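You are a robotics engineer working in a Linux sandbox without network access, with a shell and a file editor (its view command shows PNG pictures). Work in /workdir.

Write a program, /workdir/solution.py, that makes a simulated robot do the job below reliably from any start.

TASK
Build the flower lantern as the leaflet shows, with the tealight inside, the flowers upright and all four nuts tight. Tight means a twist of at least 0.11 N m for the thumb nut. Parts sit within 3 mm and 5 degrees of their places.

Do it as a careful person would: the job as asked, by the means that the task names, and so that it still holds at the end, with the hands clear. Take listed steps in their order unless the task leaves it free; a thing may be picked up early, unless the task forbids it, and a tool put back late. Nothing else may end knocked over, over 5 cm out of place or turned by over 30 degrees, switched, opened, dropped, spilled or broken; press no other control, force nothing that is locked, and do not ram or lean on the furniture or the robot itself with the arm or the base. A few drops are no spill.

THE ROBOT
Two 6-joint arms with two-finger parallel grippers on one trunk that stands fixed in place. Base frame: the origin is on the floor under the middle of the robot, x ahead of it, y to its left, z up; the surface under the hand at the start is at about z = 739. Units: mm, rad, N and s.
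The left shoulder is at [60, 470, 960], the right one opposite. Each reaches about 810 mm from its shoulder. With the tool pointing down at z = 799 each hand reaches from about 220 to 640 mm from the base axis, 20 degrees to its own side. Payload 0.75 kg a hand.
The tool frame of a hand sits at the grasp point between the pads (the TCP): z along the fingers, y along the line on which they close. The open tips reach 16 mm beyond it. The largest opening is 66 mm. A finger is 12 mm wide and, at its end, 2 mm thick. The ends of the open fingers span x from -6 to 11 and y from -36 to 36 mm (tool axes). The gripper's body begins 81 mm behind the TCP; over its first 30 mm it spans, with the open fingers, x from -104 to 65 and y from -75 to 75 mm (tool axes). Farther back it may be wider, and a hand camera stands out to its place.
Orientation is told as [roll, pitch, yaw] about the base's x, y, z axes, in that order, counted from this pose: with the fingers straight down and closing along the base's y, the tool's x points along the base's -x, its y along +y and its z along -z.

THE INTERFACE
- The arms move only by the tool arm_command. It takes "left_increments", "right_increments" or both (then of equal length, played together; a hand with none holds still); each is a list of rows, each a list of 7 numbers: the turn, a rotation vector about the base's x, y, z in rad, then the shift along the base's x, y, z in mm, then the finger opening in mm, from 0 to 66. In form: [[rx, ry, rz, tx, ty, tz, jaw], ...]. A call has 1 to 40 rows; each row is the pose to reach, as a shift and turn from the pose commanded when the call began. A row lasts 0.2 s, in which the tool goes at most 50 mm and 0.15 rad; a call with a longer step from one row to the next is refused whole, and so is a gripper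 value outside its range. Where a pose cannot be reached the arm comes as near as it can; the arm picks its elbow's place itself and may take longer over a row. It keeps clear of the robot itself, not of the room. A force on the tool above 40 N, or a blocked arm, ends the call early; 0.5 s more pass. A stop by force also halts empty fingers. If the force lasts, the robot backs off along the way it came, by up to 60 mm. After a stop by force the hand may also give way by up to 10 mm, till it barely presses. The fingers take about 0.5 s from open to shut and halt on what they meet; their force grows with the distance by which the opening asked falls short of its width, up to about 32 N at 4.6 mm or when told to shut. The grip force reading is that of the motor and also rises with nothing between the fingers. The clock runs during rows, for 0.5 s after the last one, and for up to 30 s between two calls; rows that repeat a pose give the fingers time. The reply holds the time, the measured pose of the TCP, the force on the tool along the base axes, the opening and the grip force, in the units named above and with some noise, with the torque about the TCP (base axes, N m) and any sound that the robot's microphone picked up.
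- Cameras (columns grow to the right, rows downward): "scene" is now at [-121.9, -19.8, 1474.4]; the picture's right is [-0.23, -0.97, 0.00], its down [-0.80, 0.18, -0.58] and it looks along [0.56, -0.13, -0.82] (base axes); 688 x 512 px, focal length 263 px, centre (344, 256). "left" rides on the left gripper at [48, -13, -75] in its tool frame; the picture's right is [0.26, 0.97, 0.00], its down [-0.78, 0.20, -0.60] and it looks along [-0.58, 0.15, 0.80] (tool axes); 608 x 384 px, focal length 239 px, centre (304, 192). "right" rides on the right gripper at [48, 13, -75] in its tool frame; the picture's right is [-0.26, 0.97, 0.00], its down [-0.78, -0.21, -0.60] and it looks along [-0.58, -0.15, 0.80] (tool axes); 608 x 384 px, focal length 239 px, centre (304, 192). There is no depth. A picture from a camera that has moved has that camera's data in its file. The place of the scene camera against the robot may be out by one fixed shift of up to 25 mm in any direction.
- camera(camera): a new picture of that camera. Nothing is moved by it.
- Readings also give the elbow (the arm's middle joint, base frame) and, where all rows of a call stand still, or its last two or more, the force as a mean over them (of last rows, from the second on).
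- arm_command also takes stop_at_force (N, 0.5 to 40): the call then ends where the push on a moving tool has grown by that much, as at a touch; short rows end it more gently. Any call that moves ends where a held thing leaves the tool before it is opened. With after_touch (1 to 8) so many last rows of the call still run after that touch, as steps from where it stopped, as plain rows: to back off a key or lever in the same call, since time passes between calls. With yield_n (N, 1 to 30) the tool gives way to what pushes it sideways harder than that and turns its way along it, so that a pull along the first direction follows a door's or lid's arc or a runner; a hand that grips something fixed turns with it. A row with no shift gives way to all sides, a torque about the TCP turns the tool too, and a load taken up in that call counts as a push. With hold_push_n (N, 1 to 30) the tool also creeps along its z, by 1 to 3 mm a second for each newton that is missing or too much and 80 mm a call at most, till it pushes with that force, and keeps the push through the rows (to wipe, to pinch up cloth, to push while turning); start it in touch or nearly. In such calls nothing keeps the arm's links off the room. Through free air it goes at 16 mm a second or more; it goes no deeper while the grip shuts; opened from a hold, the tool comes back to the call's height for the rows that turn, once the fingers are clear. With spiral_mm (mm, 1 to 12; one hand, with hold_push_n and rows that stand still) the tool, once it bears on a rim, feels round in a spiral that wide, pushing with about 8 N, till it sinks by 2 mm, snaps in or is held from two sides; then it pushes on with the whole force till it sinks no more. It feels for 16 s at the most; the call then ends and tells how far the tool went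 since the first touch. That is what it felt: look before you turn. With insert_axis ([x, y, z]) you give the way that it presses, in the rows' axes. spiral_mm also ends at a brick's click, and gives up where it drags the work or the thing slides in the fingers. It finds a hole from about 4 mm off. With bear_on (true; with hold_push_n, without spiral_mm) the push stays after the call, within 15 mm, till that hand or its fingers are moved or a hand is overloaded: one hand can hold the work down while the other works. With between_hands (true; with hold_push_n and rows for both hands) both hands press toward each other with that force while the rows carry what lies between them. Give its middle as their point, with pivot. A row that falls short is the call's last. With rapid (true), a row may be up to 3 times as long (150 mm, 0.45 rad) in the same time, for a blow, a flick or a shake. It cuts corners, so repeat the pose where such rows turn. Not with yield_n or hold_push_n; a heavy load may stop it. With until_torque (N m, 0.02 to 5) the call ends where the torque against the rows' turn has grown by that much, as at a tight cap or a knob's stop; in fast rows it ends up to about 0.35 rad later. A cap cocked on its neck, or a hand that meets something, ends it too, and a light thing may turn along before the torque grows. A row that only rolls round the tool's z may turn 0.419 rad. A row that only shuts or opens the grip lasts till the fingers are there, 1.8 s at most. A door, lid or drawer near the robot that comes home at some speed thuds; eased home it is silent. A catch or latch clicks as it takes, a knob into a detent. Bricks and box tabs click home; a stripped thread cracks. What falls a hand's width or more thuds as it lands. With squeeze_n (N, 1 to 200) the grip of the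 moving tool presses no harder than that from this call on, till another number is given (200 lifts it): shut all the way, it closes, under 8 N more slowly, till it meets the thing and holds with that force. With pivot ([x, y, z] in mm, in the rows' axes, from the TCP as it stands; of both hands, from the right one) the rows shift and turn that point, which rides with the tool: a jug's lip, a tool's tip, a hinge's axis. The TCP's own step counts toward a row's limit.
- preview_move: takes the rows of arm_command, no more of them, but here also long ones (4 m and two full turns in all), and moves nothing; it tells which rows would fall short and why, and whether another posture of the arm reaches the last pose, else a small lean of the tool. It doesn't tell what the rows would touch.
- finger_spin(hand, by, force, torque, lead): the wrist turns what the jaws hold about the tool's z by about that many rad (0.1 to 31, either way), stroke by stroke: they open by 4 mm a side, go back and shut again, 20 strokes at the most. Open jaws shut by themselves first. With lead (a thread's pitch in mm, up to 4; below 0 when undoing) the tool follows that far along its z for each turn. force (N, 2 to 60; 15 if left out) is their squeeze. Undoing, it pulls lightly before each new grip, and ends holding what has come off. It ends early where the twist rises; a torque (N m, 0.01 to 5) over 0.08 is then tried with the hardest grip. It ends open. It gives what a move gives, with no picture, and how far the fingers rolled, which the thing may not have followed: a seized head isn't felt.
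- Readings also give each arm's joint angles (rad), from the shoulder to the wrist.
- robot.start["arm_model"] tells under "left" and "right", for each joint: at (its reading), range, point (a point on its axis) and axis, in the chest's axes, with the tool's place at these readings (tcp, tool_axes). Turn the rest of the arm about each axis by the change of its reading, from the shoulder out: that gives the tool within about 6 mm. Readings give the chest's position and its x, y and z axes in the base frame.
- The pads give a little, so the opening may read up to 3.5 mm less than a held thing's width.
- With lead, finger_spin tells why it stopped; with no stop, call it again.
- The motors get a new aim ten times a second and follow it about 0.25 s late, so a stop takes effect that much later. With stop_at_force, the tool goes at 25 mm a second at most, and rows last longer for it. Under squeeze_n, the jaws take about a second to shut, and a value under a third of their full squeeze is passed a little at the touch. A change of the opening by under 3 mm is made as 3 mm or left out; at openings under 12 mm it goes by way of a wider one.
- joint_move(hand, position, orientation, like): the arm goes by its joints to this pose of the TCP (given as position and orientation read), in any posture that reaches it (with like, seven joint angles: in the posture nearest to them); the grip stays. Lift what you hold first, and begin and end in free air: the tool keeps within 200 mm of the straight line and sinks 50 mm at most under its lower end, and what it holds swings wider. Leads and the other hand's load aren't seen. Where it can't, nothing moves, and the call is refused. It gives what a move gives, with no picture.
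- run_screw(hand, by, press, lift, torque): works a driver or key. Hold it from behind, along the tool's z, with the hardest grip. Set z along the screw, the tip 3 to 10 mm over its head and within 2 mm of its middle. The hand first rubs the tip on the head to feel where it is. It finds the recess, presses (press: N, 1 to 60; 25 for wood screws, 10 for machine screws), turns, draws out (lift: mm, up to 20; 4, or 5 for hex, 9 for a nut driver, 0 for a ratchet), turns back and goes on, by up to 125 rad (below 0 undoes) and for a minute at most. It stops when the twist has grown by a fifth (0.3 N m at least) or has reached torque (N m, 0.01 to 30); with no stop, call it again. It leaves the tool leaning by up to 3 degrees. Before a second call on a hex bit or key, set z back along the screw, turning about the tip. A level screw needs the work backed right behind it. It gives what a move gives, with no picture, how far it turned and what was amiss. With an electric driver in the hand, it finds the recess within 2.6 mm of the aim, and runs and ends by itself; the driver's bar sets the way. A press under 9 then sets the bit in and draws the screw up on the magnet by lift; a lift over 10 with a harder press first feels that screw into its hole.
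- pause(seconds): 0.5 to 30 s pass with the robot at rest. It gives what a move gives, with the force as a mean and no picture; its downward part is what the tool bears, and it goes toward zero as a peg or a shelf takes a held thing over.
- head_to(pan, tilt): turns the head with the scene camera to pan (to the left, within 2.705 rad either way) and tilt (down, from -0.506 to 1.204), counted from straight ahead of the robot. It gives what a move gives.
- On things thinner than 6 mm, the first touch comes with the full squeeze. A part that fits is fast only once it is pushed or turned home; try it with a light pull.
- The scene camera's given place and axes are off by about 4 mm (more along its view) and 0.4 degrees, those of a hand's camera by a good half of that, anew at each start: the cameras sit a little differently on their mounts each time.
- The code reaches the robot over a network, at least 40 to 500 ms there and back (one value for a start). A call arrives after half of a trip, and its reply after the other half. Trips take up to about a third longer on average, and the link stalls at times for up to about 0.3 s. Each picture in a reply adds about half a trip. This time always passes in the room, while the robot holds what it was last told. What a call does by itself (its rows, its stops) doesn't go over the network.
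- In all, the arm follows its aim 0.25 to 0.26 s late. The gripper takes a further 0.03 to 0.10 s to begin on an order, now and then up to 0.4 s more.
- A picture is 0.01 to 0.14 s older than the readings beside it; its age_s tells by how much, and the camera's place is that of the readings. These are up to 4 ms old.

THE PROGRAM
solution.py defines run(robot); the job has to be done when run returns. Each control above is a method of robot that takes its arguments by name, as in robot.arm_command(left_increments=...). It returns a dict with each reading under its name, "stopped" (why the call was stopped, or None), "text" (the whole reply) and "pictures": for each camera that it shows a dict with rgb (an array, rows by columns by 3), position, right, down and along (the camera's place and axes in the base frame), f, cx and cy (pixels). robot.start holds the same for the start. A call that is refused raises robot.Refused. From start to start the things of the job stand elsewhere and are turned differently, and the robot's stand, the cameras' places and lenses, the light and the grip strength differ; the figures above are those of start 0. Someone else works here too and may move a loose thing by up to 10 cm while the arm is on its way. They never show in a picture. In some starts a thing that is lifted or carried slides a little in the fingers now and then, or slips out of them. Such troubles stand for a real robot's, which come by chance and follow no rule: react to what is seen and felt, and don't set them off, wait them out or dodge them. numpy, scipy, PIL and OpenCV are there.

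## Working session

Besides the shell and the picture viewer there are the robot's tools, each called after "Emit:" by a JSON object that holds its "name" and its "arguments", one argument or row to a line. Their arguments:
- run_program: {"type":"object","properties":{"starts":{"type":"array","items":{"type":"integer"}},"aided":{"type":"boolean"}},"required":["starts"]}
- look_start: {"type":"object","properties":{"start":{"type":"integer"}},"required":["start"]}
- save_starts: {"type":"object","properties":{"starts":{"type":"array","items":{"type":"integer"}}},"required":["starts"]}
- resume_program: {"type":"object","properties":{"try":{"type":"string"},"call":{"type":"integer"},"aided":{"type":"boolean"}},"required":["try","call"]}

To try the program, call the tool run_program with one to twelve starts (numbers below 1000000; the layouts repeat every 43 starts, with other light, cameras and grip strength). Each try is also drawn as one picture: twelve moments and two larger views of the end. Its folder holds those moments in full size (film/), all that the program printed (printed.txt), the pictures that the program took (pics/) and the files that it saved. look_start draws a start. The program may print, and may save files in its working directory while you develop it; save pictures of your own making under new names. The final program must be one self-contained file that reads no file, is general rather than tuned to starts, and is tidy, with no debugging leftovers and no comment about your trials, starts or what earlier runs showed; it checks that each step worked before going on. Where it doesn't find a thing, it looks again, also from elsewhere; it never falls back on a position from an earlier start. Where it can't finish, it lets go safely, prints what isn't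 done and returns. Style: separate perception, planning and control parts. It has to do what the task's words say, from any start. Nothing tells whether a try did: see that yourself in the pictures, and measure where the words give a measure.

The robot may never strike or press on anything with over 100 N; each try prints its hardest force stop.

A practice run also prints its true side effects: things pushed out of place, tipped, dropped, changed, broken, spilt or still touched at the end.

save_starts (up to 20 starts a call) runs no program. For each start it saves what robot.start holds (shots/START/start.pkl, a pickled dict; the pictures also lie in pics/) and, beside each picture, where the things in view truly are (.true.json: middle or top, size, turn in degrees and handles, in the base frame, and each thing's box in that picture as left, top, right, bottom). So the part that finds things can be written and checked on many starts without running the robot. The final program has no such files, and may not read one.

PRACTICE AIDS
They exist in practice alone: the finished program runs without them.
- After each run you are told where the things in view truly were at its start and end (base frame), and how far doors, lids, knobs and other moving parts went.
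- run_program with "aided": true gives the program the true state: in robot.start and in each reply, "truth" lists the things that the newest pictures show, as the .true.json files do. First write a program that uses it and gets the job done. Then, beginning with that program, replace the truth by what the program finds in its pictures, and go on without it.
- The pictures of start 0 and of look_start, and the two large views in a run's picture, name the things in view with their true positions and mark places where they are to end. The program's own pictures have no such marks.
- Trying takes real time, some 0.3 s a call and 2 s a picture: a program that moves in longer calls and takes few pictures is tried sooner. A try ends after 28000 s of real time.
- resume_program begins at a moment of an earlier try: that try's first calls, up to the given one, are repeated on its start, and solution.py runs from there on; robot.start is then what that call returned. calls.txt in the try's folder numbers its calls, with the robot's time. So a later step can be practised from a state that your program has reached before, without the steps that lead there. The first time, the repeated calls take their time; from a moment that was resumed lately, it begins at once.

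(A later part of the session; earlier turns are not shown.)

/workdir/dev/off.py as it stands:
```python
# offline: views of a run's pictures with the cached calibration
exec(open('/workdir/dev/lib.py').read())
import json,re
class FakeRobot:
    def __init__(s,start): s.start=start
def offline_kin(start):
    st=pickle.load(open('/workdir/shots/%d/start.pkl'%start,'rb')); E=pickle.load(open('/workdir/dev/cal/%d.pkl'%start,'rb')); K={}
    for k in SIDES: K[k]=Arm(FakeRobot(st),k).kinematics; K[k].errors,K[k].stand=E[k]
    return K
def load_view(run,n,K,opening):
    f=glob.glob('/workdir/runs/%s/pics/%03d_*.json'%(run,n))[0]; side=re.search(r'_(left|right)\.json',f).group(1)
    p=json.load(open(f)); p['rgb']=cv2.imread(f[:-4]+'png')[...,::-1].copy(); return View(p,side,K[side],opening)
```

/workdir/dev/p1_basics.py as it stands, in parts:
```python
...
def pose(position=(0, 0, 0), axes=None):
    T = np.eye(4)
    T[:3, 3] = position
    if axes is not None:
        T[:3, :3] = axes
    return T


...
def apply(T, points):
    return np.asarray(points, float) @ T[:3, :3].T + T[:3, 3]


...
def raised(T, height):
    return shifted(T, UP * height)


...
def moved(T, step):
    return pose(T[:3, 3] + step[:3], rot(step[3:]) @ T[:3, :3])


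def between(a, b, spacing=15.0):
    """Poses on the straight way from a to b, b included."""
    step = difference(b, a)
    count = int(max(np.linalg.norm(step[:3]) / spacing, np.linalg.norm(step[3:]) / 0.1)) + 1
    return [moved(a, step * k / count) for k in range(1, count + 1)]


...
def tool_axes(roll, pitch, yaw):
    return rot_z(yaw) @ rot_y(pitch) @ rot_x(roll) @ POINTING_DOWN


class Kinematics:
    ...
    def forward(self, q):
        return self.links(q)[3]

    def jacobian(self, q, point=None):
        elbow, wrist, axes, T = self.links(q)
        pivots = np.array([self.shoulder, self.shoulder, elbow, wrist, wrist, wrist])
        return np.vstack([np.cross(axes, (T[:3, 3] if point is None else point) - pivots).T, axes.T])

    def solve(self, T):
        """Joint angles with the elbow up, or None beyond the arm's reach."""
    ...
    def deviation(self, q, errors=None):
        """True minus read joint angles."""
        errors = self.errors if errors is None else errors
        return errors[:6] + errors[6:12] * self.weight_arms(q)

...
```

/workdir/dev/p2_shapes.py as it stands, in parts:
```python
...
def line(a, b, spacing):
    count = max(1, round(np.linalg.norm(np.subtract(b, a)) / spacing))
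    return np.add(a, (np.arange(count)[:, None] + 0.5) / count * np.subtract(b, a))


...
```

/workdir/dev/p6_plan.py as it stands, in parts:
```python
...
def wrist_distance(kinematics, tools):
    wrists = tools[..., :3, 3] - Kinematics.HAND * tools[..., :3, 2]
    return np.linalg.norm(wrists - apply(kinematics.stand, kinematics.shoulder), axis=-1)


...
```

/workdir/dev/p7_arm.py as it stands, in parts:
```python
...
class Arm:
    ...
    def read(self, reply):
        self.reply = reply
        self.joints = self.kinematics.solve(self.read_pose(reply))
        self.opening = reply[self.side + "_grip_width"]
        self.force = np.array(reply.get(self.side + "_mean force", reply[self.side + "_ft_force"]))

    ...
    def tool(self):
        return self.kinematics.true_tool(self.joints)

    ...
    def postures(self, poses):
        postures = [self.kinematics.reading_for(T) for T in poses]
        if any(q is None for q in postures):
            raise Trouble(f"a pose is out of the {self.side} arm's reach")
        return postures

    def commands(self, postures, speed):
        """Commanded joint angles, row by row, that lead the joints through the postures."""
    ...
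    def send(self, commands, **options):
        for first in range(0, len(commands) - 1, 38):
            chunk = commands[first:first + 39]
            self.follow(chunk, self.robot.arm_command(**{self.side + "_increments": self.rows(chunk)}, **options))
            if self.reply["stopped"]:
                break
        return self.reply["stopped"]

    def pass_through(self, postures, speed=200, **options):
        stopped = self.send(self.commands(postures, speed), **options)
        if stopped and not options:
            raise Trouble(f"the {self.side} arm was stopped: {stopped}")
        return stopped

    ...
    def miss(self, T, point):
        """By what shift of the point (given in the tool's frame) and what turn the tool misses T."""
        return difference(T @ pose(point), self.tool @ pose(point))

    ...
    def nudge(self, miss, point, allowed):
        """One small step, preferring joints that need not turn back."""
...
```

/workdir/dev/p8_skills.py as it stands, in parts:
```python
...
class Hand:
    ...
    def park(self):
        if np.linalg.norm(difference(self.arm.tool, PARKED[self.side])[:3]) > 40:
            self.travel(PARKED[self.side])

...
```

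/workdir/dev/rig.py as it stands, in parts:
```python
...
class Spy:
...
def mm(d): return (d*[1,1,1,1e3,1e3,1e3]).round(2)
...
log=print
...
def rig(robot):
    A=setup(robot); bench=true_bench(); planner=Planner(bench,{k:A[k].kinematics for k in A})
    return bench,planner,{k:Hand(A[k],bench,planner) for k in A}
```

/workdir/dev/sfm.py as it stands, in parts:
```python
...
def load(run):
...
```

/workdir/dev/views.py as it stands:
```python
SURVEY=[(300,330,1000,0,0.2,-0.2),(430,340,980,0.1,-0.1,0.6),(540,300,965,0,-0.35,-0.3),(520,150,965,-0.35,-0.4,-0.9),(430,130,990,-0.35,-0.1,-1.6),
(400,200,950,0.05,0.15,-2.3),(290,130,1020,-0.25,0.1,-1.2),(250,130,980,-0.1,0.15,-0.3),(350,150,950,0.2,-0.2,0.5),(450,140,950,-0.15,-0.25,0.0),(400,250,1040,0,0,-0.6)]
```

View /tmp/run.png

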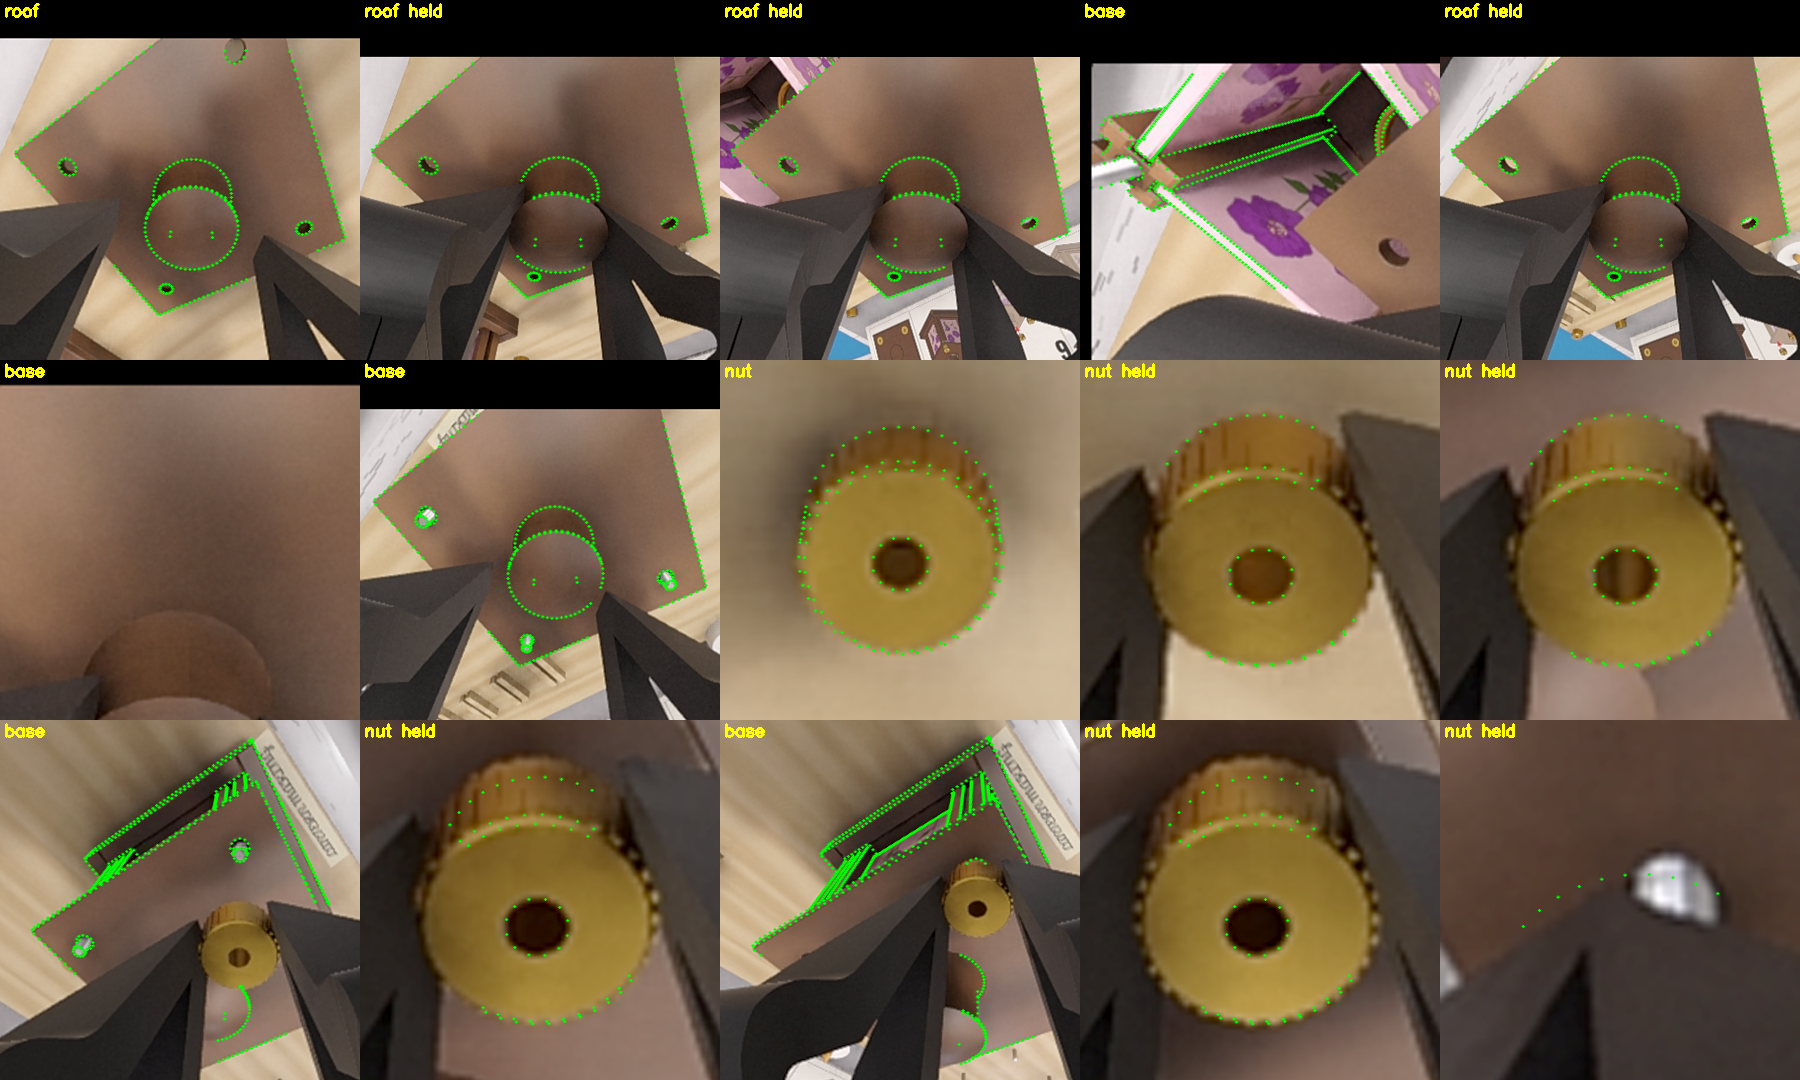

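```bash
cd /workdir; f=runs/021_start3/printed.txt; sed -n '14,50p' $f | cut -c1-200; grep -c . $f; grep "no plan" $f | cut -c1-300
```

```text
   open [-0.61 -0.2   0.29 -1.57  5.02 -2.44]
   locate base (305.34 -18.30 750.20 yaw -99.69 tilt 0.17) [-0.1   0.12  0.06  0.68 -0.27  3.3 ] 0.88 2143
   rel [([306.0, -18.0, 809.0], -100.0, 0)] [([445.0, -140.0, 793.0], 0.0, 3), ([445.0, -196.0, 793.0], 0.0, 3), ([445.0, -252.0, 793.0], 0.0, 3), ([266.0, -11.0, 812.0], 80.0, 0)]
pane right 0.08726646259971647 0 plan 0.2s t 186.4
   locate pane (445.20 -250.35 750.24 yaw 0.14 tilt 2.67) [ 0.2   1.65 -0.16 46.46 -2.59  2.5 ] 0.89 416
   at grip [ 0.66  0.63  0.93 -1.83 -3.96 -1.42]
   width 2.9
   held [-0.05  0.6   0.29 -8.01 -3.35 -3.32] 0.88 331
   held [-0.   -0.32  0.72  3.43  1.66 -1.36] 0.91 331
   locate base (305.61 -18.45 750.49 yaw -99.60 tilt 0.25) [ 0.27 -0.15  0.29  1.47  0.51  1.59] 0.76 1659
   held [ 0.06 -0.06  0.04  0.93  0.78 -0.53] 0.93 331
   locate base (305.63 -18.09 750.42 yaw -99.62 tilt 0.34) [ 0.02  0.36 -0.07  1.5  -0.73 -0.25] 0.80 1797
   above [ 0.24 -0.06 -1.47 -9.47 -0.23 -4.55] [ 1.7  3.1 -2.2]
   in -1.6740122460973907 [ -1.58  -0.96   1.67 -12.68  12.08   3.29] [1.8 2.  3.5]
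   held [-0.11 -0.04  0.12  0.32 -1.01 -0.33] 0.94 331
   locate base (305.88 -18.17 750.80 yaw -99.65 tilt 0.32) [ 0.25 -0.09  0.38 -0.25  0.23 -0.68] 0.77 1785
   above [ 0.33 -1.74 -0.84  1.66  2.33 -4.32] [-1.4 -2.5  0.3]
   in -1.910510063079414 [-1.29 -2.73  1.91 -8.16  3.92 -0.28] [ 2.1  4.  13.7]
   held [-0.49  0.11 -0.11 -1.37 -7.5  -0.67] 0.95 329
   locate base (305.83 -18.03 750.64 yaw -99.58 tilt 0.31) [-0.05  0.15 -0.17 -0.31 -0.32  1.22] 0.78 1770
   above [-0.44 -1.07 -0.94 -8.2   2.3   0.12] [-0.5  0.2  2. ]
   in -2.648313176429383 [-3.65 -1.33  2.65 -7.1   9.17  0.52] [ 3.   2.6 15.2]
   held [ -1.81  -0.03  -0.02   0.5  -28.57   0.56] 0.94 316
   locate base (306.39 -18.07 750.73 yaw -99.53 tilt 0.28) [ 0.56 -0.04  0.1  -0.31  0.5   0.95] 0.77 1817
   above [-0.09 -0.2   0.71  1.49 -0.18 -3.61] [-6.2 -8.6 -2.4]
   in -1.8505436748415605 [-1.53 -3.3   1.85 -7.14  3.05  3.47] [ 3.1  3.5 15.5]
   held [-0.38  0.01  0.02 -0.28 -5.52 -0.14] 0.94 316
   locate base (305.96 -17.86 750.63 yaw -99.45 tilt 0.27) [-0.43  0.2  -0.1  -0.18  0.18  1.37] 0.77 1813
   above [-0.39  0.43 -1.07  2.88  1.21  5.6 ] [ 1.   0.3 -2.2]
   in -2.2908599834591996 [ -0.6   -2.81   2.29 -19.07   9.03  -2.17] [3.4 4.1 9.6]
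   held [-0.2  -0.05  0.02  0.6  -2.89  0.35] 0.95 314
   locate base (306.24 -17.88 750.55 yaw -99.38 tilt 0.28) [ 0.28 -0.02 -0.08  0.03 -0.48  1.34] 0.78 1800
   above [-0.25  0.15 -0.87  2.04 -6.99 -4.83] [-6.4 -8.4 -1.2]
   in -9.720296457598465 [-0.92  2.16  9.72  1.98 -0.25  4.26] [5.1 7.4 1. ]
   down 10.126345500301 [ -0.03   1.67 -10.13   3.96   4.64  -6.73] [1.5 0.4 2. ] None
   seat -1.121845922450575 [ 0.21 -0.74  1.13 -8.33  3.34  2.26] [ 0.3 -0.3  8.3]
   open [ -0.37  -1.51   1.1  -13.23   4.17   2.28]
140
```

```bash
cd /workdir; cat > solution.py <<'EOF'
exec(open('/workdir/dev/rig.py').read())
def run(robot):
    robot=Spy(robot)
    try: body(robot)
    finally: pickle.dump(robot.log,open('log.pkl','wb'))
def body(robot):
    bench,planner,H=rig(robot); rng=np.random.default_rng(1); out=[]
    foot=np.array([2,0,79.])
    for side,s in SIDES.items():
        arm=H[side].arm; H['left' if side=='right' else 'right'].park()
        for k in range(10):
            while True:
                T=pose((rng.uniform(260,400),s*rng.uniform(-30,200),rng.uniform(905,935)),tool_axes(0,rng.uniform(-0.15,0),rng.uniform(-2,1)*s))
                if 520<wrist_distance(arm.kinematics,raised(T,20))<588: break
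            arm.pass_through(arm.postures(between(arm.tool,raised(T,32)) if wrist_distance(arm.kinematics,raised(T,32))<600 else [raised(T,20)]))
            arm.line(raised(T,14),40); row=[mm(arm.miss(raised(T,14),foot))]
            for hgt in (10,7,4,1,-2):
                q0,l0=arm.joints,arm.lead
                allowed=np.array([.5,.5,1.5,.015,.015,.015]); arm.nudge(arm.miss(raised(T,hgt),foot),foot,allowed)
                row.append(mm(arm.miss(raised(T,hgt),foot)))
                out.append((side,k,hgt,q0,l0,arm.joints,arm.lead,robot.log[-1][1]))
            print(side,k,' | '.join('%.1f %.1f %.1f'%tuple(r[:3]) for r in row),row[-1][3:])
    pickle.dump(out,open('out.pkl','wb'))
EOF
```

```text
(no output)
```

Emit:
{"name": "run_program", "arguments": {
  "starts": [3],
  "aided": true
}}

```text
start 3: the program ran to its end; ended at 191 s after 142 calls; force stops 0; side effects: none; picture: runs/022_start3/film.png
truly, at the start (base frame, mm): lantern base middle [307.0, -18.0, 809.0], turned -99.0 degrees; battery tealight middle [523.0, 37.0, 769.0], turned 12.0 degrees; lantern roof middle [302.0, 166.0, 771.0], turned -19.0 degrees; grooved post middle [475.0, 255.0, 796.0], turned -90.0 degrees; flower pane middle [445.0, -140.0, 793.0], turned 0.0 degrees; grooved post middle [475.0, 183.0, 796.0], turned -90.0 degrees; flower pane middle [445.0, -196.0, 793.0], turned 0.0 degrees; grooved post middle [400.0, 255.0, 796.0], turned -90.0 degrees; flower pane middle [445.0, -252.0, 793.0], turned 0.0 degrees; grooved post middle [400.0, 183.0, 796.0], turned -90.0 degrees; flower pane middle [445.0, -308.0, 793.0], turned 0.0 degrees; thumb nut middle [337.0, -199.0, 756.0], turned -39.0 degrees; thumb nut middle [433.0, -44.0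, 756.0], turned 175.0 degrees; thumb nut middle [536.0, -246.0, 752.0], turned -30.0 degrees; lantern making board middle [375.0, -20.0, 752.0], turned -90.0 degrees; grey silicone mat middle [478.0, -3.0, 741.0], turned 180.0 degrees
truly, at the end (base frame, mm): lantern base middle [307.0, -18.0, 809.0], turned -99.0 degrees; battery tealight middle [523.0, 37.0, 769.0], turned 12.0 degrees; lantern roof middle [302.0, 166.0, 771.0], turned -19.0 degrees; grooved post middle [475.0, 255.0, 796.0], turned -90.0 degrees; flower pane middle [445.0, -140.0, 793.0], turned 0.0 degrees; grooved post middle [475.0, 183.0, 796.0], turned -90.0 degrees; flower pane middle [445.0, -196.0, 793.0], turned 0.0 degrees; grooved post middle [400.0, 255.0, 796.0], turned -90.0 degrees; flower pane middle [445.0, -252.0, 793.0], turned 0.0 degrees; grooved post middle [400.0, 183.0, 796.0], turned -90.0 degrees; flower pane middle [445.0, -308.0, 793.0], turned 0.0 degrees; thumb nut middle [337.0, -199.0, 756.0], turned -39.0 degrees; thumb nut middle [433.0, -44.0, 756.0], turned 175.0 degrees; thumb nut middle [536.0, -246.0, 752.0], turned -30.0 degrees; lantern making board middle [375.0, -20.0, 752.0], turned -90.0 degrees; grey silicone mat middle [478.0, -3.0, 741.0], turned 180.0 degrees
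left 0 0.1 -0.8 0.6 | -0.2 0.0 -1.7 | 0.5 -1.1 1.5 | 0.7 -1.3 0.8 | -1.2 0.7 -1.0 | -0.2 2.2 -1.1 [-8.33 -3.38  6.47]
left 1 0.4 -0.9 5.9 | 0.4 -0.7 1.4 | -0.6 0.6 -1.5 | -0.6 -0.2 -0.6 | 0.1 -0.8 0.0 | -0.4 -0.1 -0.3 [ 4.53  0.3  -1.44]
left 2 0.2 -0.3 2.2 | 0.4 -0.2 -1.9 | -0.6 0.6 -0.9 | 0.2 -0.4 2.7 | 0.2 -0.3 -0.4 | -0.4 0.7 -3.0 [ 1.18  2.52 -5.36]
left 3 2.1 -1.3 7.1 | 0.2 -2.1 1.5 | 0.1 1.5 -1.2 | 0.8 0.4 -0.9 | 0.1 1.3 -2.9 | -0.3 -0.9 2.8 [ 6.56 -9.61 -1.14]
left 4 0.0 -3.3 4.4 | 0.1 -1.4 0.9 | -0.4 -0.5 -2.1 | -0.6 2.5 -4.6 | 1.7 -1.4 -2.1 | 0.4 -2.0 1.6 [-9.44 -9.95 -6.61]
left 5 0.1 -1.0 3.0 | 0.5 -1.0 0.1 | -0.3 0.5 -2.1 | 0.9 -1.0 1.8 | 0.2 0.4 0.8 | -0.5 -1.0 1.0 [-2.45  8.96  2.05]
left 6 2.8 -4.7 15.0 | 0.7 -2.2 9.1 | 1.2 -1.1 2.6 | -1.1 0.2 -2.1 | -0.7 0.2 -2.0 | -0.0 0.1 -1.1 [-0.12  6.53 -2.23]
left 7 2.1 -1.8 5.5 | 0.2 1.4 0.5 | 0.7 -1.6 -0.1 | 0.6 -0.9 0.6 | -0.1 -0.1 -2.3 | 0.3 -0.6 -0.6 [ 7.21 -3.94 -1.  ]
left 8 0.9 -1.0 -4.6 | -0.0 0.3 -0.4 | -0.8 -0.6 -0.1 | 0.3 -0.3 1.6 | 0.3 -0.1 -0.3 | -0.3 0.7 -1.3 [-4.85 -9.32  0.72]
left 9 0.2 -1.2 2.8 | -0.0 -0.6 -0.9 | 0.5 0.1 -0.4 | 0.2 0.8 -1.3 | 0.2 0.7 0.1 | 0.7 -0.7 1.5 [-9.04  3.09 -1.96]
right 0 0.2 -0.9 1.2 | 0.7 -0.4 -0.3 | 0.3 0.6 0.8 | -0.6 0.9 1.2 | 1.0 -0.4 -1.5 | -0.7 -0.2 -1.4 [-9.27  2.17  1.17]
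right 1 -1.6 0.7 0.4 | 0.8 1.1 1.4 | 0.5 1.4 -1.6 | -1.0 -1.2 -2.3 | -0.4 -0.5 0.0 | 0.5 0.2 0.9 [-4.63  8.61  0.89]
right 2 0.1 -0.3 -0.5 | -0.1 -0.2 -0.4 | 0.7 1.0 2.3 | 1.0 1.4 -0.2 | 1.6 1.9 2.1 | -0.6 -0.5 -0.8 [  0.73 -15.25   2.05]
right 3 0.8 1.0 7.2 | 0.4 -0.9 0.5 | 1.3 3.5 3.2 | 2.3 1.5 0.7 | -2.4 1.3 -0.7 | -0.6 0.4 -0.9 [1.94 5.21 1.03]
right 4 1.3 0.5 -2.2 | 0.5 0.1 -4.5 | 1.0 1.4 1.7 | 1.2 2.3 1.8 | 0.1 -0.5 -0.0 | -1.4 -2.7 -0.6 [ 1.03 -1.95  1.28]
right 5 0.8 2.1 5.4 | -0.1 0.5 0.6 | 0.8 0.8 1.8 | 1.0 0.7 -1.4 | 0.3 -0.2 -1.9 | 0.7 0.8 1.1 [1.19 5.24 0.45]
right 6 0.4 0.1 0.4 | 1.9 1.5 2.6 | -0.3 -1.0 0.4 | 0.5 0.0 0.2 | -0.8 -1.3 -2.4 | 0.1 0.1 -0.1 [14.82 -5.23 -1.01]
right 7 1.7 0.6 8.5 | 0.4 1.0 4.7 | 0.2 0.1 2.0 | 0.2 0.2 -1.0 | 0.5 0.2 3.0 | 0.7 1.2 1.0 [  5.89 -11.33   4.3 ]
right 8 0.1 1.6 6.8 | 0.2 0.5 1.0 | 0.3 0.5 -0.4 | -0.7 -0.7 -2.2 | 1.6 -0.5 0.7 | 1.1 -0.6 -0.5 [-4.27  4.    0.78]
right 9 1.8 0.8 3.3 | 1.0 -0.6 -0.3 | 1.4 1.0 0.7 | 0.5 0.6 -2.2 | -0.8 0.7 -1.4 | -1.4 0.1 -1.2 [-19.8    4.79   2.7 ]
```

```bash
cd /workdir; cat > /tmp/t.py <<'EOF'
exec(open('/workdir/dev/off.py').read())
K=offline_kin(3)
out=pickle.load(open('runs/022_start3/out.pkl','rb'))
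np.set_printoptions(precision=1,suppress=True,linewidth=200,floatmode='fixed')
for side,k,h,q0,l0,q1,l1,kw in out[:20]+out[60:75]:
    kin=K[side]; row=np.array(kw[side+'_increments'][-1]); c0=q0+l0
    c1=kin.solve(moved(kin.forward(c0),np.r_[row[3:6],row[:3]]))
    print(side[0],k,'%3d'%h,len(kw[side+'_increments']),'lead',' '.join('%5.1f'%a for a in l0*1e3),' cmd',' '.join('%5.1f'%a for a in (c1-c0)*1e3),' went',' '.join('%5.1f'%a for a in (q1-q0)*1e3))
EOF
python /tmp/t.py
```

```text
l 0  10 1 lead  -2.2  15.0   6.5   3.5  -3.5  -3.5  cmd  -0.5   6.3  -0.0  -0.0  -5.3  -1.6  went   0.3   0.4   5.4  -1.1  -9.7   1.4
l 0   7 1 lead  -2.2  15.0   1.1   3.5  -3.5  -3.5  cmd   0.0   8.6  -0.0  -0.0  -3.1  -2.0  went  -3.1  12.5  -2.2   6.4   2.2  -7.9
l 0   4 1 lead   0.9  15.0   3.3  -2.9  -3.5  -3.5  cmd   0.0   2.8  -0.0   0.0  -5.8  -0.0  went  -0.5   3.4   1.6   1.0  -2.5  -4.5
l 0   1 1 lead   1.4  14.4   1.7  -3.5  -3.5   1.0  cmd   0.0   4.7  -0.0   0.0  -7.3   7.0  went   0.7   3.1  -0.5   0.8 -10.6   5.2
l 0  -2 1 lead   0.7  15.0   2.2  -3.5  -3.5   3.5  cmd   0.0   7.8  -0.0  -2.6   0.0   0.9  went  -0.9   4.5   2.0  -4.3  -7.3   7.0
l 1  10 1 lead   2.2 -15.0   6.5  -3.5  -3.5   3.5  cmd   0.0  -3.6  -0.0   0.0  -2.0  -9.4  went   0.8  -1.5   1.0  -1.7  -1.2  -2.0
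l 1   7 1 lead   1.5 -15.0   5.5  -1.8  -3.5  -3.5  cmd   0.0   0.0   6.2  -0.0  -8.7   0.0  went   0.3  -0.9   1.6  -0.6  -7.0   0.5
l 1   4 1 lead   1.1 -14.1   6.5  -1.2  -3.5  -3.5  cmd   0.0   0.0  15.2   0.0 -14.2   0.0  went   0.1  -0.1  13.6   1.8 -13.1  -1.2
l 1   1 1 lead   1.1 -14.0   6.5  -3.1  -3.5  -2.3  cmd   0.0   0.0  11.9  -2.7 -12.9   7.3  went  -0.2   0.3  11.6  -0.6 -10.1  -1.2
l 1  -2 1 lead   1.2 -14.3   6.5  -3.5  -3.5   3.5  cmd   0.0   0.0   9.9  -1.4 -14.1   2.3  went   0.5  -0.9  10.7  -0.9 -15.1   1.4
l 2  10 1 lead  -2.2 -15.0   6.5   3.5  -3.5  -3.5  cmd   0.0  -0.0   6.1   0.0  -7.8  -5.0  went   0.7   0.1  -0.5  -2.0   0.6  -6.2
l 2   7 1 lead  -2.2 -15.0   6.5   3.5  -3.5  -3.5  cmd   0.0  -0.0  16.3   0.8 -18.6   8.6  went  -2.2  -1.6  16.5   6.1 -21.4   2.6
l 2   4 1 lead  -0.1 -13.4   6.5   3.5  -3.5   2.5  cmd   0.0  -0.0  12.9  -0.0 -10.7 -10.1  went   0.0   2.3  17.9  -1.0 -15.6  -6.0
l 2   1 1 lead  -0.1 -15.0   6.5   3.5  -3.5  -3.5  cmd   0.0  -0.0   0.0   0.0  -1.6   9.0  went  -0.7  -1.4   2.1   1.5  -1.9   2.3
l 2  -2 1 lead   0.6 -13.6   4.4   2.0  -3.2   3.2  cmd   0.0  -0.0  13.4  -0.0 -14.0  -8.2  went  -0.7  -1.2   3.6   1.3  -7.6  -7.5
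l 3  10 1 lead   2.2 -15.0   6.5  -3.5  -3.5  -3.5  cmd   2.5  -5.8   0.0  -0.0  -5.3  14.7  went   5.7  -3.6   1.1  -3.8  -0.0  14.6
l 3   7 1 lead   2.2 -15.0   5.4   0.3  -3.5   3.5  cmd   0.0   0.0   5.8  -6.2 -12.1 -10.7  went  -0.4  -3.5   7.2  -4.5 -18.1  -4.1
l 3   4 1 lead   2.2 -11.5   6.5  -3.5  -3.5  -3.5  cmd   1.4   0.0  13.9   0.0  -9.3   0.0  went  -0.1  -5.6  21.3  -0.0 -14.9  -3.3
l 3   1 1 lead   2.2  -5.9   6.5  -3.5  -3.5  -0.2  cmd   1.5  -0.0  12.9   0.0 -13.2   7.5  went   1.2  -1.5   5.8  -1.8  -9.3   1.5
l 3  -2 1 lead   2.2  -4.5   6.5  -1.6  -3.5   3.5  cmd   1.3  -0.0  19.7   0.0 -16.4   3.1  went   1.7   1.9  25.7   1.7 -21.5   1.9
r 2  10 1 lead  -2.2  15.0   6.5   3.5  -3.5   3.5  cmd  -0.5   8.4  -0.0   0.0  -2.8  -9.8  went  -2.1   4.1   6.5   2.9  -9.3  -0.6
r 2   7 1 lead  -0.7  15.0   0.0   0.6  -3.5  -3.5  cmd   0.0   6.3  -0.0   0.0  -1.8  -4.3  went  -1.4   9.7   1.7   2.2  -0.7  -6.7
r 2   4 1 lead   0.7  15.0  -1.7  -1.6  -3.5  -3.5  cmd  -0.0   0.0  -0.0  -0.0  -4.6  -0.0  went  -0.1   1.8  -1.5   0.0   2.5  -0.1
r 2   1 1 lead   0.8  13.2  -0.2  -1.6  -3.5  -3.4  cmd   0.0   7.7  -0.0   0.0  -8.8   0.0  went   0.9  10.6  -0.9  -1.3  -1.1  -0.9
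r 2  -2 1 lead  -0.1  15.0   0.7  -0.3  -3.5  -2.6  cmd   0.0   0.0  -0.0   0.0  -8.9   8.5  went  -1.0   0.2  -0.2   1.4 -11.4   3.5
r 3  10 1 lead  -2.2 -15.0   6.5   3.5  -3.5   3.5  cmd   0.0  -5.9  -0.0   0.0  -2.3   0.0  went  -0.7 -12.7  14.2   3.5 -16.2   1.4
r 3   7 1 lead  -1.6 -15.0  -6.5  -0.0  -3.5   2.1  cmd   0.0  -0.0  21.6  -6.4  -6.7   0.0  went  -0.6   0.3  18.9  -4.6  -4.5  -0.0
r 3   4 1 lead  -1.0 -15.0   6.5  -3.5  -3.5   2.2  cmd   0.0  -0.0   0.0   9.5 -13.3   2.2  went  -2.1  -1.6   3.6  11.2  -7.7  -0.6
r 3   1 1 lead   1.1 -13.4   2.9   3.5  -3.5   3.5  cmd   0.0  -0.0  11.5 -11.5 -17.3  -0.0  went   0.3  -0.9   8.2 -14.7 -17.7   2.1
r 3  -2 1 lead   0.8 -12.5   6.5  -3.5  -3.5   1.4  cmd   6.2  -0.0  12.4   0.0 -12.0   7.2  went   3.9  -3.1  15.5  -0.9 -13.8   5.5
r 4  10 1 lead  -2.2  15.0   6.5   3.5  -3.5   3.5  cmd  -2.0  12.7   0.0  -0.0  -8.1 -14.3  went  -2.4   2.2   1.8   2.1  -5.8 -11.1
r 4   7 1 lead  -1.9  15.0   4.7   1.4  -3.5  -3.5  cmd  -1.3  15.4   0.0  -0.0  -6.4   9.7  went  -0.6  17.8   2.2  -0.0  -4.2   2.9
r 4   4 1 lead  -2.2  15.0   2.5   1.4  -3.5   3.4  cmd  -0.5   2.3   0.0   0.0  -6.9   0.0  went  -0.4   5.3   2.1  -0.2  -1.3   3.5
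r 4   1 1 lead  -2.2  15.0   0.4   1.6  -3.5  -0.2  cmd   0.0   1.9  -0.0   0.0 -10.0  -5.2  went  -0.2   3.9  -3.1   1.6  -8.4  -0.5
r 4  -2 1 lead  -2.1  13.0   3.5  -0.1  -3.5  -3.5  cmd  -1.0   7.9  -0.0  -0.0  -1.0  -2.2  went  -0.6   4.5   0.1  -0.3 -11.5  -1.1
```

```bash
cd /workdir; python - <<'EOF'
s=open('solution.py').read()
s=s.replace("        for k in range(10):","""        send=arm.send
        def wig(commands,send=send,**o):
            last=commands[-1]; w=np.r_[0,0,0,0,0,0.06]
            return send(np.vstack([commands[:-1],last+w,last]),**o)
        arm.send=wig
        for k in range(6):""")
open('solution.py','w').write(s)
EOF
sed -i 's/022_start3/023_start3/; s/\[:25\]/[:15]/' /tmp/t.py; sed -i 's/; ls .*//' /tmp/t.py
```

```text
(no output)
```

Emit:
{"name": "run_program", "arguments": {
  "starts": [3],
  "aided": true
}}

```text
start 3: the program ran to its end; ended at 129 s after 86 calls; force stops 0; side effects: none; picture: runs/023_start3/film.png
truly, at the start (base frame, mm): lantern base middle [307.0, -18.0, 809.0], turned -99.0 degrees; battery tealight middle [523.0, 37.0, 769.0], turned 12.0 degrees; lantern roof middle [302.0, 166.0, 771.0], turned -19.0 degrees; grooved post middle [475.0, 255.0, 796.0], turned -90.0 degrees; flower pane middle [445.0, -140.0, 793.0], turned 0.0 degrees; grooved post middle [475.0, 183.0, 796.0], turned -90.0 degrees; flower pane middle [445.0, -196.0, 793.0], turned 0.0 degrees; grooved post middle [400.0, 255.0, 796.0], turned -90.0 degrees; flower pane middle [445.0, -252.0, 793.0], turned 0.0 degrees; grooved post middle [400.0, 183.0, 796.0], turned -90.0 degrees; flower pane middle [445.0, -308.0, 793.0], turned 0.0 degrees; thumb nut middle [337.0, -199.0, 756.0], turned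 -39.0 degrees; thumb nut middle [433.0, -44.0, 756.0], turned 175.0 degrees; thumb nut middle [536.0, -246.0, 752.0], turned -30.0 degrees; lantern making board middle [375.0, -20.0, 752.0], turned -90.0 degrees; grey silicone mat middle [478.0, -3.0, 741.0], turned 180.0 degrees
truly, at the end (base frame, mm): lantern base middle [307.0, -18.0, 809.0], turned -99.0 degrees; battery tealight middle [523.0, 37.0, 769.0], turned 12.0 degrees; lantern roof middle [302.0, 166.0, 771.0], turned -19.0 degrees; grooved post middle [475.0, 255.0, 796.0], turned -90.0 degrees; flower pane middle [445.0, -140.0, 793.0], turned 0.0 degrees; grooved post middle [475.0, 183.0, 796.0], turned -90.0 degrees; flower pane middle [445.0, -196.0, 793.0], turned 0.0 degrees; grooved post middle [400.0, 255.0, 796.0], turned -90.0 degrees; flower pane middle [445.0, -252.0, 793.0], turned 0.0 degrees; grooved post middle [400.0, 183.0, 796.0], turned -90.0 degrees; flower pane middle [445.0, -308.0, 793.0], turned 0.0 degrees; thumb nut middle [337.0, -199.0, 756.0], turned -39.0 degrees; thumb nut middle [433.0, -44.0, 756.0], turned 175.0 degrees; thumb nut middle [536.0, -246.0, 752.0], turned -30.0 degrees; lantern making board middle [375.0, -20.0, 752.0], turned -90.0 degrees; grey silicone mat middle [478.0, -3.0, 741.0], turned 180.0 degrees
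left 0 -0.4 -1.9 1.1 | -0.5 -1.3 1.9 | 0.4 1.3 -1.0 | 0.8 0.3 -0.6 | -0.6 -0.6 -1.1 | 2.9 1.6 0.7 [ -8.27 -10.87  11.76]
left 1 0.5 -1.1 5.0 | -0.6 -1.3 0.6 | 0.2 0.8 -0.9 | -0.5 -0.2 -1.2 | -0.6 -0.2 0.6 | -0.3 0.1 -2.3 [ 9.53 -4.44 -1.76]
left 2 -0.7 -0.3 4.0 | 0.3 -0.8 -0.2 | -0.2 0.9 -1.0 | 0.9 0.8 -1.0 | 0.3 0.3 0.3 | -0.1 0.2 -1.0 [-3.61  6.05  6.07]
left 3 2.1 -2.3 7.1 | 0.0 -0.6 -0.9 | 0.4 -1.0 2.2 | -0.0 -0.8 -2.7 | -0.5 2.9 -3.5 | -0.5 -1.9 1.0 [ 3.26 -1.17 -8.25]
left 4 0.6 -2.3 -0.1 | -0.2 0.4 -0.7 | 0.0 -0.5 0.3 | 0.2 -0.9 -0.5 | -0.9 -0.1 -1.6 | 0.5 0.0 0.2 [21.05  4.71 -6.11]
left 5 1.1 -0.9 0.9 | 0.5 0.3 -0.1 | 0.7 -0.8 2.5 | -0.4 1.1 -0.0 | 0.5 -0.5 -0.2 | 0.6 -0.1 -1.8 [-8.77  0.49  6.44]
right 0 -2.2 0.2 1.9 | 0.7 0.6 1.6 | 0.2 -0.1 -0.7 | 0.5 0.5 0.4 | -0.1 -0.6 0.0 | -0.4 0.5 -1.1 [4.62 8.   8.6 ]
right 1 1.9 1.4 7.0 | 0.6 -1.4 0.5 | 1.4 1.9 0.9 | -0.3 0.6 -0.5 | -0.6 -1.6 -2.6 | 0.4 0.5 0.6 [-10.18 -10.68   9.1 ]
right 2 0.9 -0.1 -0.8 | -0.9 -0.4 -4.4 | -0.5 1.2 0.7 | -0.1 0.4 -0.6 | 0.4 -0.9 0.2 | -1.1 1.0 -1.0 [ 6.31 -7.42  7.01]
right 3 -1.7 -0.8 -0.3 | -0.0 0.7 1.0 | 1.1 0.6 1.1 | -0.6 -1.1 0.1 | 0.2 0.7 0.5 | 0.4 0.3 -1.7 [ 7.17  7.7  -2.12]
right 4 -0.6 0.1 -0.5 | 0.2 -0.5 -1.5 | 0.7 1.5 1.7 | 0.2 -0.5 -0.7 | 0.2 0.9 -0.5 | -0.9 -0.3 -0.7 [-12.44  17.2    0.25]
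right 5 -0.8 1.3 1.2 | -0.6 0.3 -1.9 | 2.0 0.7 2.9 | 1.7 -1.2 0.6 | -1.1 1.1 1.8 | 1.4 -2.1 -1.1 [ 4.43 -9.16 -6.98]
```

```bash
cd /workdir; python /tmp/t.py | head -18
```

```text
 -0.4  -1.7  -2.9  -1.6  -2.5 -13.4  err   0.7   1.0  -1.9   3.3   1.0  -4.4
 -0.6  -1.1  -1.1  -1.3   1.6  18.2  err  -0.5  -1.0   0.9  -4.1  -1.5   4.5
  0.4   0.7  -4.0   8.0  -1.7 -17.4  err  -0.7  -0.3   0.6  -0.1   0.5  -3.1
  0.7  -0.0  -3.5   4.4   1.3  17.0  err   0.4   0.5   0.9   1.3  -2.2   2.4
  0.2  -0.7  -3.5  -9.1  17.1 -13.1  err  -1.9  -1.0  -0.9  -0.5  -0.6  -8.3
  0.3  -0.7   1.0  -4.2  -1.7  13.6  err   0.5   0.9  -0.6   5.2  -0.4   4.5
 -0.4  -0.9  -2.3  -6.4   0.2 -17.3  err   0.1  -0.4   0.9  -5.9   2.2  -6.3
  1.2   1.4  -3.9   1.6   1.4  22.9  err  -0.6  -0.4   1.2  -0.2  -1.3   1.0
 -0.4   0.0  -4.1  -3.0  -0.6 -15.6  err   0.5   0.2  -0.7   0.3  -1.1   4.8
 -0.4  -0.1  -2.3  -1.1   1.9   9.7  err   0.2  -0.1   2.2  -0.4  -0.6  -5.7
 -0.7  -0.4   0.0  -0.3  -0.8 -17.0  err  -0.3   0.6   0.2   2.3   0.5  -3.1
  0.2  -0.3  -3.5  -1.9  -0.5  17.7  err   0.3  -0.9   1.3  -3.4  -0.7   3.4
 -0.2   0.7  -4.0   2.2  -0.5 -16.3  err  -1.1  -0.8   0.9   0.4  -2.0  -2.7
  1.4   1.1  -4.0   0.2   0.7  18.3  err  -0.9  -0.5  -0.3  -0.5  -2.6  -1.3
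  0.3   0.3  -2.7  -0.6  -1.0 -12.2  err   0.1  -0.2   1.0   0.4  -0.0   0.2
[0.6 0.7 1.3 3.3 2.0 3.1]
lag1 [np.float64(-0.08), np.float64(-0.48), np.float64(-0.17), np.float64(-0.52), np.float64(-0.35), np.float64(-0.63)]
vs cmd [np.float64(-0.16), np.float64(0.15), np.float64(0.01), np.float64(0.37), np.float64(-0.16), np.float64(0.38)]
```

```bash
cd /workdir; cp dev/p7_arm.py dev/old_p7.txt; python - <<'EOF'
s=open('/workdir/dev/p7_arm.py').read()
s+='''
    def slopes(self, point):
        """How each joint shifts the point and turns the tool."""
        q = self.joints + self.kinematics.deviation(self.joints)
        return self.kinematics.jacobian(q, apply(self.kinematics.forward(q), point))

    def step(self, change):
        """Turns some joints; the others' commands go to the middle of their slack, where they rest."""
        lead = np.sign(change) * self.SLACK / 2
        if change[1] == 0:
            lead[1] = self.lead[1]
        start, goal = self.joints + self.lead, self.joints + change + lead
        self.send(np.linspace(start, goal, 2 + int(abs(goal - start).max() / 0.03)))

    def aim(self, T, point, across=0.5, angle=0.025, tries=8):
        """Nudges waist and wrist until the shoulder alone would bring the point to its place at T."""
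        allowed = np.array([across, across, 1.0, angle, angle, angle / 2])
        for k in range(tries + 1):
            slopes, miss = self.slopes(point), self.miss(T, point)
            sweep = slopes[:, 1] / slopes[2, 1]
            slopes, miss = (slopes - np.outer(sweep, slopes[2])) / allowed[:, None], (miss - sweep * miss[2]) / allowed
            self.trace.append(miss * allowed)
            if k == tries or (np.hypot(*miss[:2]) < 1 and abs(miss[5]) < 1):
                return k
            options = []
            for used in ([0], [3], [4], [0, 4], [3, 4], [], [0, 3, 4]):
                for used in (used, used + [5]):
                    change = np.zeros(6)
                    change[used] = np.linalg.lstsq(slopes[:, used], miss, rcond=None)[0]
                    options.append((((slopes @ change - miss) ** 2).sum() + 0.4 * len(used) + 9 * (not used), change))
            self.step(min(options, key=lambda option: option[0])[1])

    def sink(self, depth, point):
        """Lowers the point with the shoulder alone, which leads it steadily."""
        self.step(np.eye(6)[1] * -depth / self.slopes(point)[2, 1])
'''
open('/workdir/dev/p7_arm.py','w').write(s)
EOF
cat > solution.py <<'EOF'
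exec(open('/workdir/dev/rig.py').read())
def run(robot):
    robot=Spy(robot)
    try: body(robot)
    finally: pickle.dump(robot.log,open('log.pkl','wb'))
def body(robot):
    bench,planner,H=rig(robot); rng=np.random.default_rng(1); out=[]
    foot=np.array([2,0,79.])
    for side,s in SIDES.items():
        arm=H[side].arm; H['left' if side=='right' else 'right'].park()
        for k in range(8):
            while True:
                T=pose((rng.uniform(260,400),s*rng.uniform(-30,200),rng.uniform(905,935)),tool_axes(0,rng.uniform(-0.15,0),rng.uniform(-2,1)*s))
                if 520<wrist_distance(arm.kinematics,raised(T,20))<588: break
            arm.pass_through(arm.postures(between(arm.tool,raised(T,32)) if wrist_distance(arm.kinematics,raised(T,32))<600 else [raised(T,20)]))
            arm.line(raised(T,14),40); arm.line(raised(T,5),40); arm.trace=[]
            n=arm.aim(T,foot); h0=-arm.miss(T,foot)[2]
            arm.sink(h0+7,foot); h1=-arm.miss(T,foot)[2]; arm.aim(T,foot,tries=0)
            print(side,k,n,' | '.join('%.1f %.1f %d'%(*r[:2],r[5]*1e3) for r in arm.trace[:-1]),'h %.1f %.1f'%(h0,h1),'=>',mm(arm.trace[-1]))
EOF
```

```text
(no output)
```

Emit:
{"name": "run_program", "arguments": {
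  "starts": [3],
  "aided": true
}}

```text
start 3: the program ran to its end; ended at 166 s after 128 calls; force stops 0; side effects: none; picture: runs/024_start3/film.png
truly, at the start (base frame, mm): lantern base middle [307.0, -18.0, 809.0], turned -99.0 degrees; battery tealight middle [523.0, 37.0, 769.0], turned 12.0 degrees; lantern roof middle [302.0, 166.0, 771.0], turned -19.0 degrees; grooved post middle [475.0, 255.0, 796.0], turned -90.0 degrees; flower pane middle [445.0, -140.0, 793.0], turned 0.0 degrees; grooved post middle [475.0, 183.0, 796.0], turned -90.0 degrees; flower pane middle [445.0, -196.0, 793.0], turned 0.0 degrees; grooved post middle [400.0, 255.0, 796.0], turned -90.0 degrees; flower pane middle [445.0, -252.0, 793.0], turned 0.0 degrees; grooved post middle [400.0, 183.0, 796.0], turned -90.0 degrees; flower pane middle [445.0, -308.0, 793.0], turned 0.0 degrees; thumb nut middle [337.0, -199.0, 756.0], turned -39.0 degrees; thumb nut middle [433.0, -44.0, 756.0], turned 175.0 degrees; thumb nut middle [536.0, -246.0, 752.0], turned -30.0 degrees; lantern making board middle [375.0, -20.0, 752.0], turned -90.0 degrees; grey silicone mat middle [478.0, -3.0, 741.0], turned 180.0 degrees
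truly, at the end (base frame, mm): lantern base middle [307.0, -18.0, 809.0], turned -99.0 degrees; battery tealight middle [523.0, 37.0, 769.0], turned 12.0 degrees; lantern roof middle [302.0, 166.0, 771.0], turned -19.0 degrees; grooved post middle [475.0, 255.0, 796.0], turned -90.0 degrees; flower pane middle [445.0, -140.0, 793.0], turned 0.0 degrees; grooved post middle [475.0, 183.0, 796.0], turned -90.0 degrees; flower pane middle [445.0, -196.0, 793.0], turned 0.0 degrees; grooved post middle [400.0, 255.0, 796.0], turned -90.0 degrees; flower pane middle [445.0, -252.0, 793.0], turned 0.0 degrees; grooved post middle [400.0, 183.0, 796.0], turned -90.0 degrees; flower pane middle [445.0, -308.0, 793.0], turned 0.0 degrees; thumb nut middle [337.0, -199.0, 756.0], turned -39.0 degrees; thumb nut middle [433.0, -44.0, 756.0], turned 175.0 degrees; thumb nut middle [536.0, -246.0, 752.0], turned -30.0 degrees; lantern making board middle [375.0, -20.0, 752.0], turned -90.0 degrees; grey silicone mat middle [478.0, -3.0, 741.0], turned 180.0 degrees
left 0 1 1.0 -1.0 2 | -0.1 -0.4 -2 h 5.0 -5.1 => [-0.22  1.26  0.    3.94 -2.72 -3.2 ]
left 1 3 0.8 -1.7 1 | 0.6 0.5 0 | -1.6 -0.9 0 | -0.1 -0.2 -6 h 6.0 1.3 => [ 0.59 -0.03  0.    2.45 -5.46  1.72]
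left 2 2 2.0 -0.1 1 | -0.5 -0.2 -2 | -0.2 0.0 -3 h 6.2 0.8 => [ 0.77 -0.47  0.   -5.12 -6.58 -4.21]
left 3 5 0.1 -1.1 1 | 0.5 0.7 1 | -1.2 -0.6 1 | 0.7 -1.3 1 | 0.9 -2.0 1 | -0.1 0.2 2 h 3.8 2.8 => [-0.58  0.82  0.    9.68 -2.21  0.67]
left 4 2 2.4 -1.4 4 | 0.7 -0.3 4 | -0.2 0.0 1 h 7.2 -5.3 => [ 0.46  0.49  0.    0.91 -5.2   0.68]
left 5 2 0.2 -1.3 -1 | 1.6 0.9 -2 | 0.3 0.4 -2 h 3.3 -4.1 => [-0.18 -1.34  0.   -6.66  3.31 -0.18]
left 6 6 0.5 -1.2 -3 | 0.7 -1.2 -3 | -1.5 2.2 -2 | 0.2 -0.7 -4 | -0.4 -1.2 -2 | -0.6 -0.3 2 | -0.0 -0.2 2 h -0.5 -4.7 => [ 1.81 -1.63  0.   -1.87 -1.39  2.85]
left 7 2 0.9 -0.3 -3 | -0.5 -0.7 -3 | -0.1 -0.1 -4 h 7.1 -0.5 => [-0.68  0.74  0.   -4.22 -0.92 -2.44]
right 0 5 -1.4 2.5 6 | -0.4 1.7 2 | -0.8 0.8 0 | -0.0 -1.4 -2 | 0.4 -0.6 -6 | 0.1 -0.2 -6 h 0.9 -4.6 => [-0.36 -0.46  0.   -1.04  3.41 -6.06]
right 1 6 2.5 -0.4 2 | -0.6 -0.2 0 | 0.6 0.2 1 | -0.3 0.9 0 | -0.7 -0.4 1 | 0.5 -1.6 1 | -0.3 -0.2 0 h 8.8 -6.8 => [-0.32  1.46  0.   12.92  1.61  1.23]
right 2 8 1.8 0.6 -3 | 1.8 0.7 0 | -0.6 1.6 -2 | -1.4 -0.0 0 | 0.1 -1.2 5 | -0.0 0.8 4 | -0.5 0.3 6 | -0.4 -0.3 6 | -0.6 -0.6 6 h 11.0 -5.2 => [-1.2  -0.14  0.    1.67 -1.88  4.21]
right 3 1 0.8 1.0 2 | 0.2 0.2 1 h 6.5 3.0 => [-0.08  1.82  0.    3.81  1.35  2.68]
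right 4 5 1.5 1.2 -5 | -0.4 0.4 -2 | -0.9 -0.2 0 | -0.2 1.1 1 | -0.8 -0.4 1 | -0.3 -0.1 1 h 0.8 -8.2 => [-0.13  0.38  0.   -4.62 -0.03  1.07]
right 5 4 -0.9 1.7 1 | 1.5 -0.6 -4 | -0.6 0.5 -6 | 0.3 0.6 -6 | 0.1 -0.2 -6 h 5.0 1.5 => [ 1.11  0.69  0.   -0.83 -3.26 -6.11]
right 6 4 0.4 0.5 1 | -0.2 -0.6 0 | -0.9 0.8 0 | -0.3 0.6 -3 | -0.1 0.2 -3 h 7.5 -3.7 => [ 0.09  0.25  0.    3.92  0.24 -4.76]
right 7 6 1.5 0.0 5 | -0.4 -0.6 3 | 0.7 -0.1 3 | 0.8 0.6 3 | -1.7 -0.8 3 | -0.2 1.8 3 | 0.1 0.1 0 h 5.9 0.4 => [-0.4   0.9   0.   11.59  5.62 -1.17]
```

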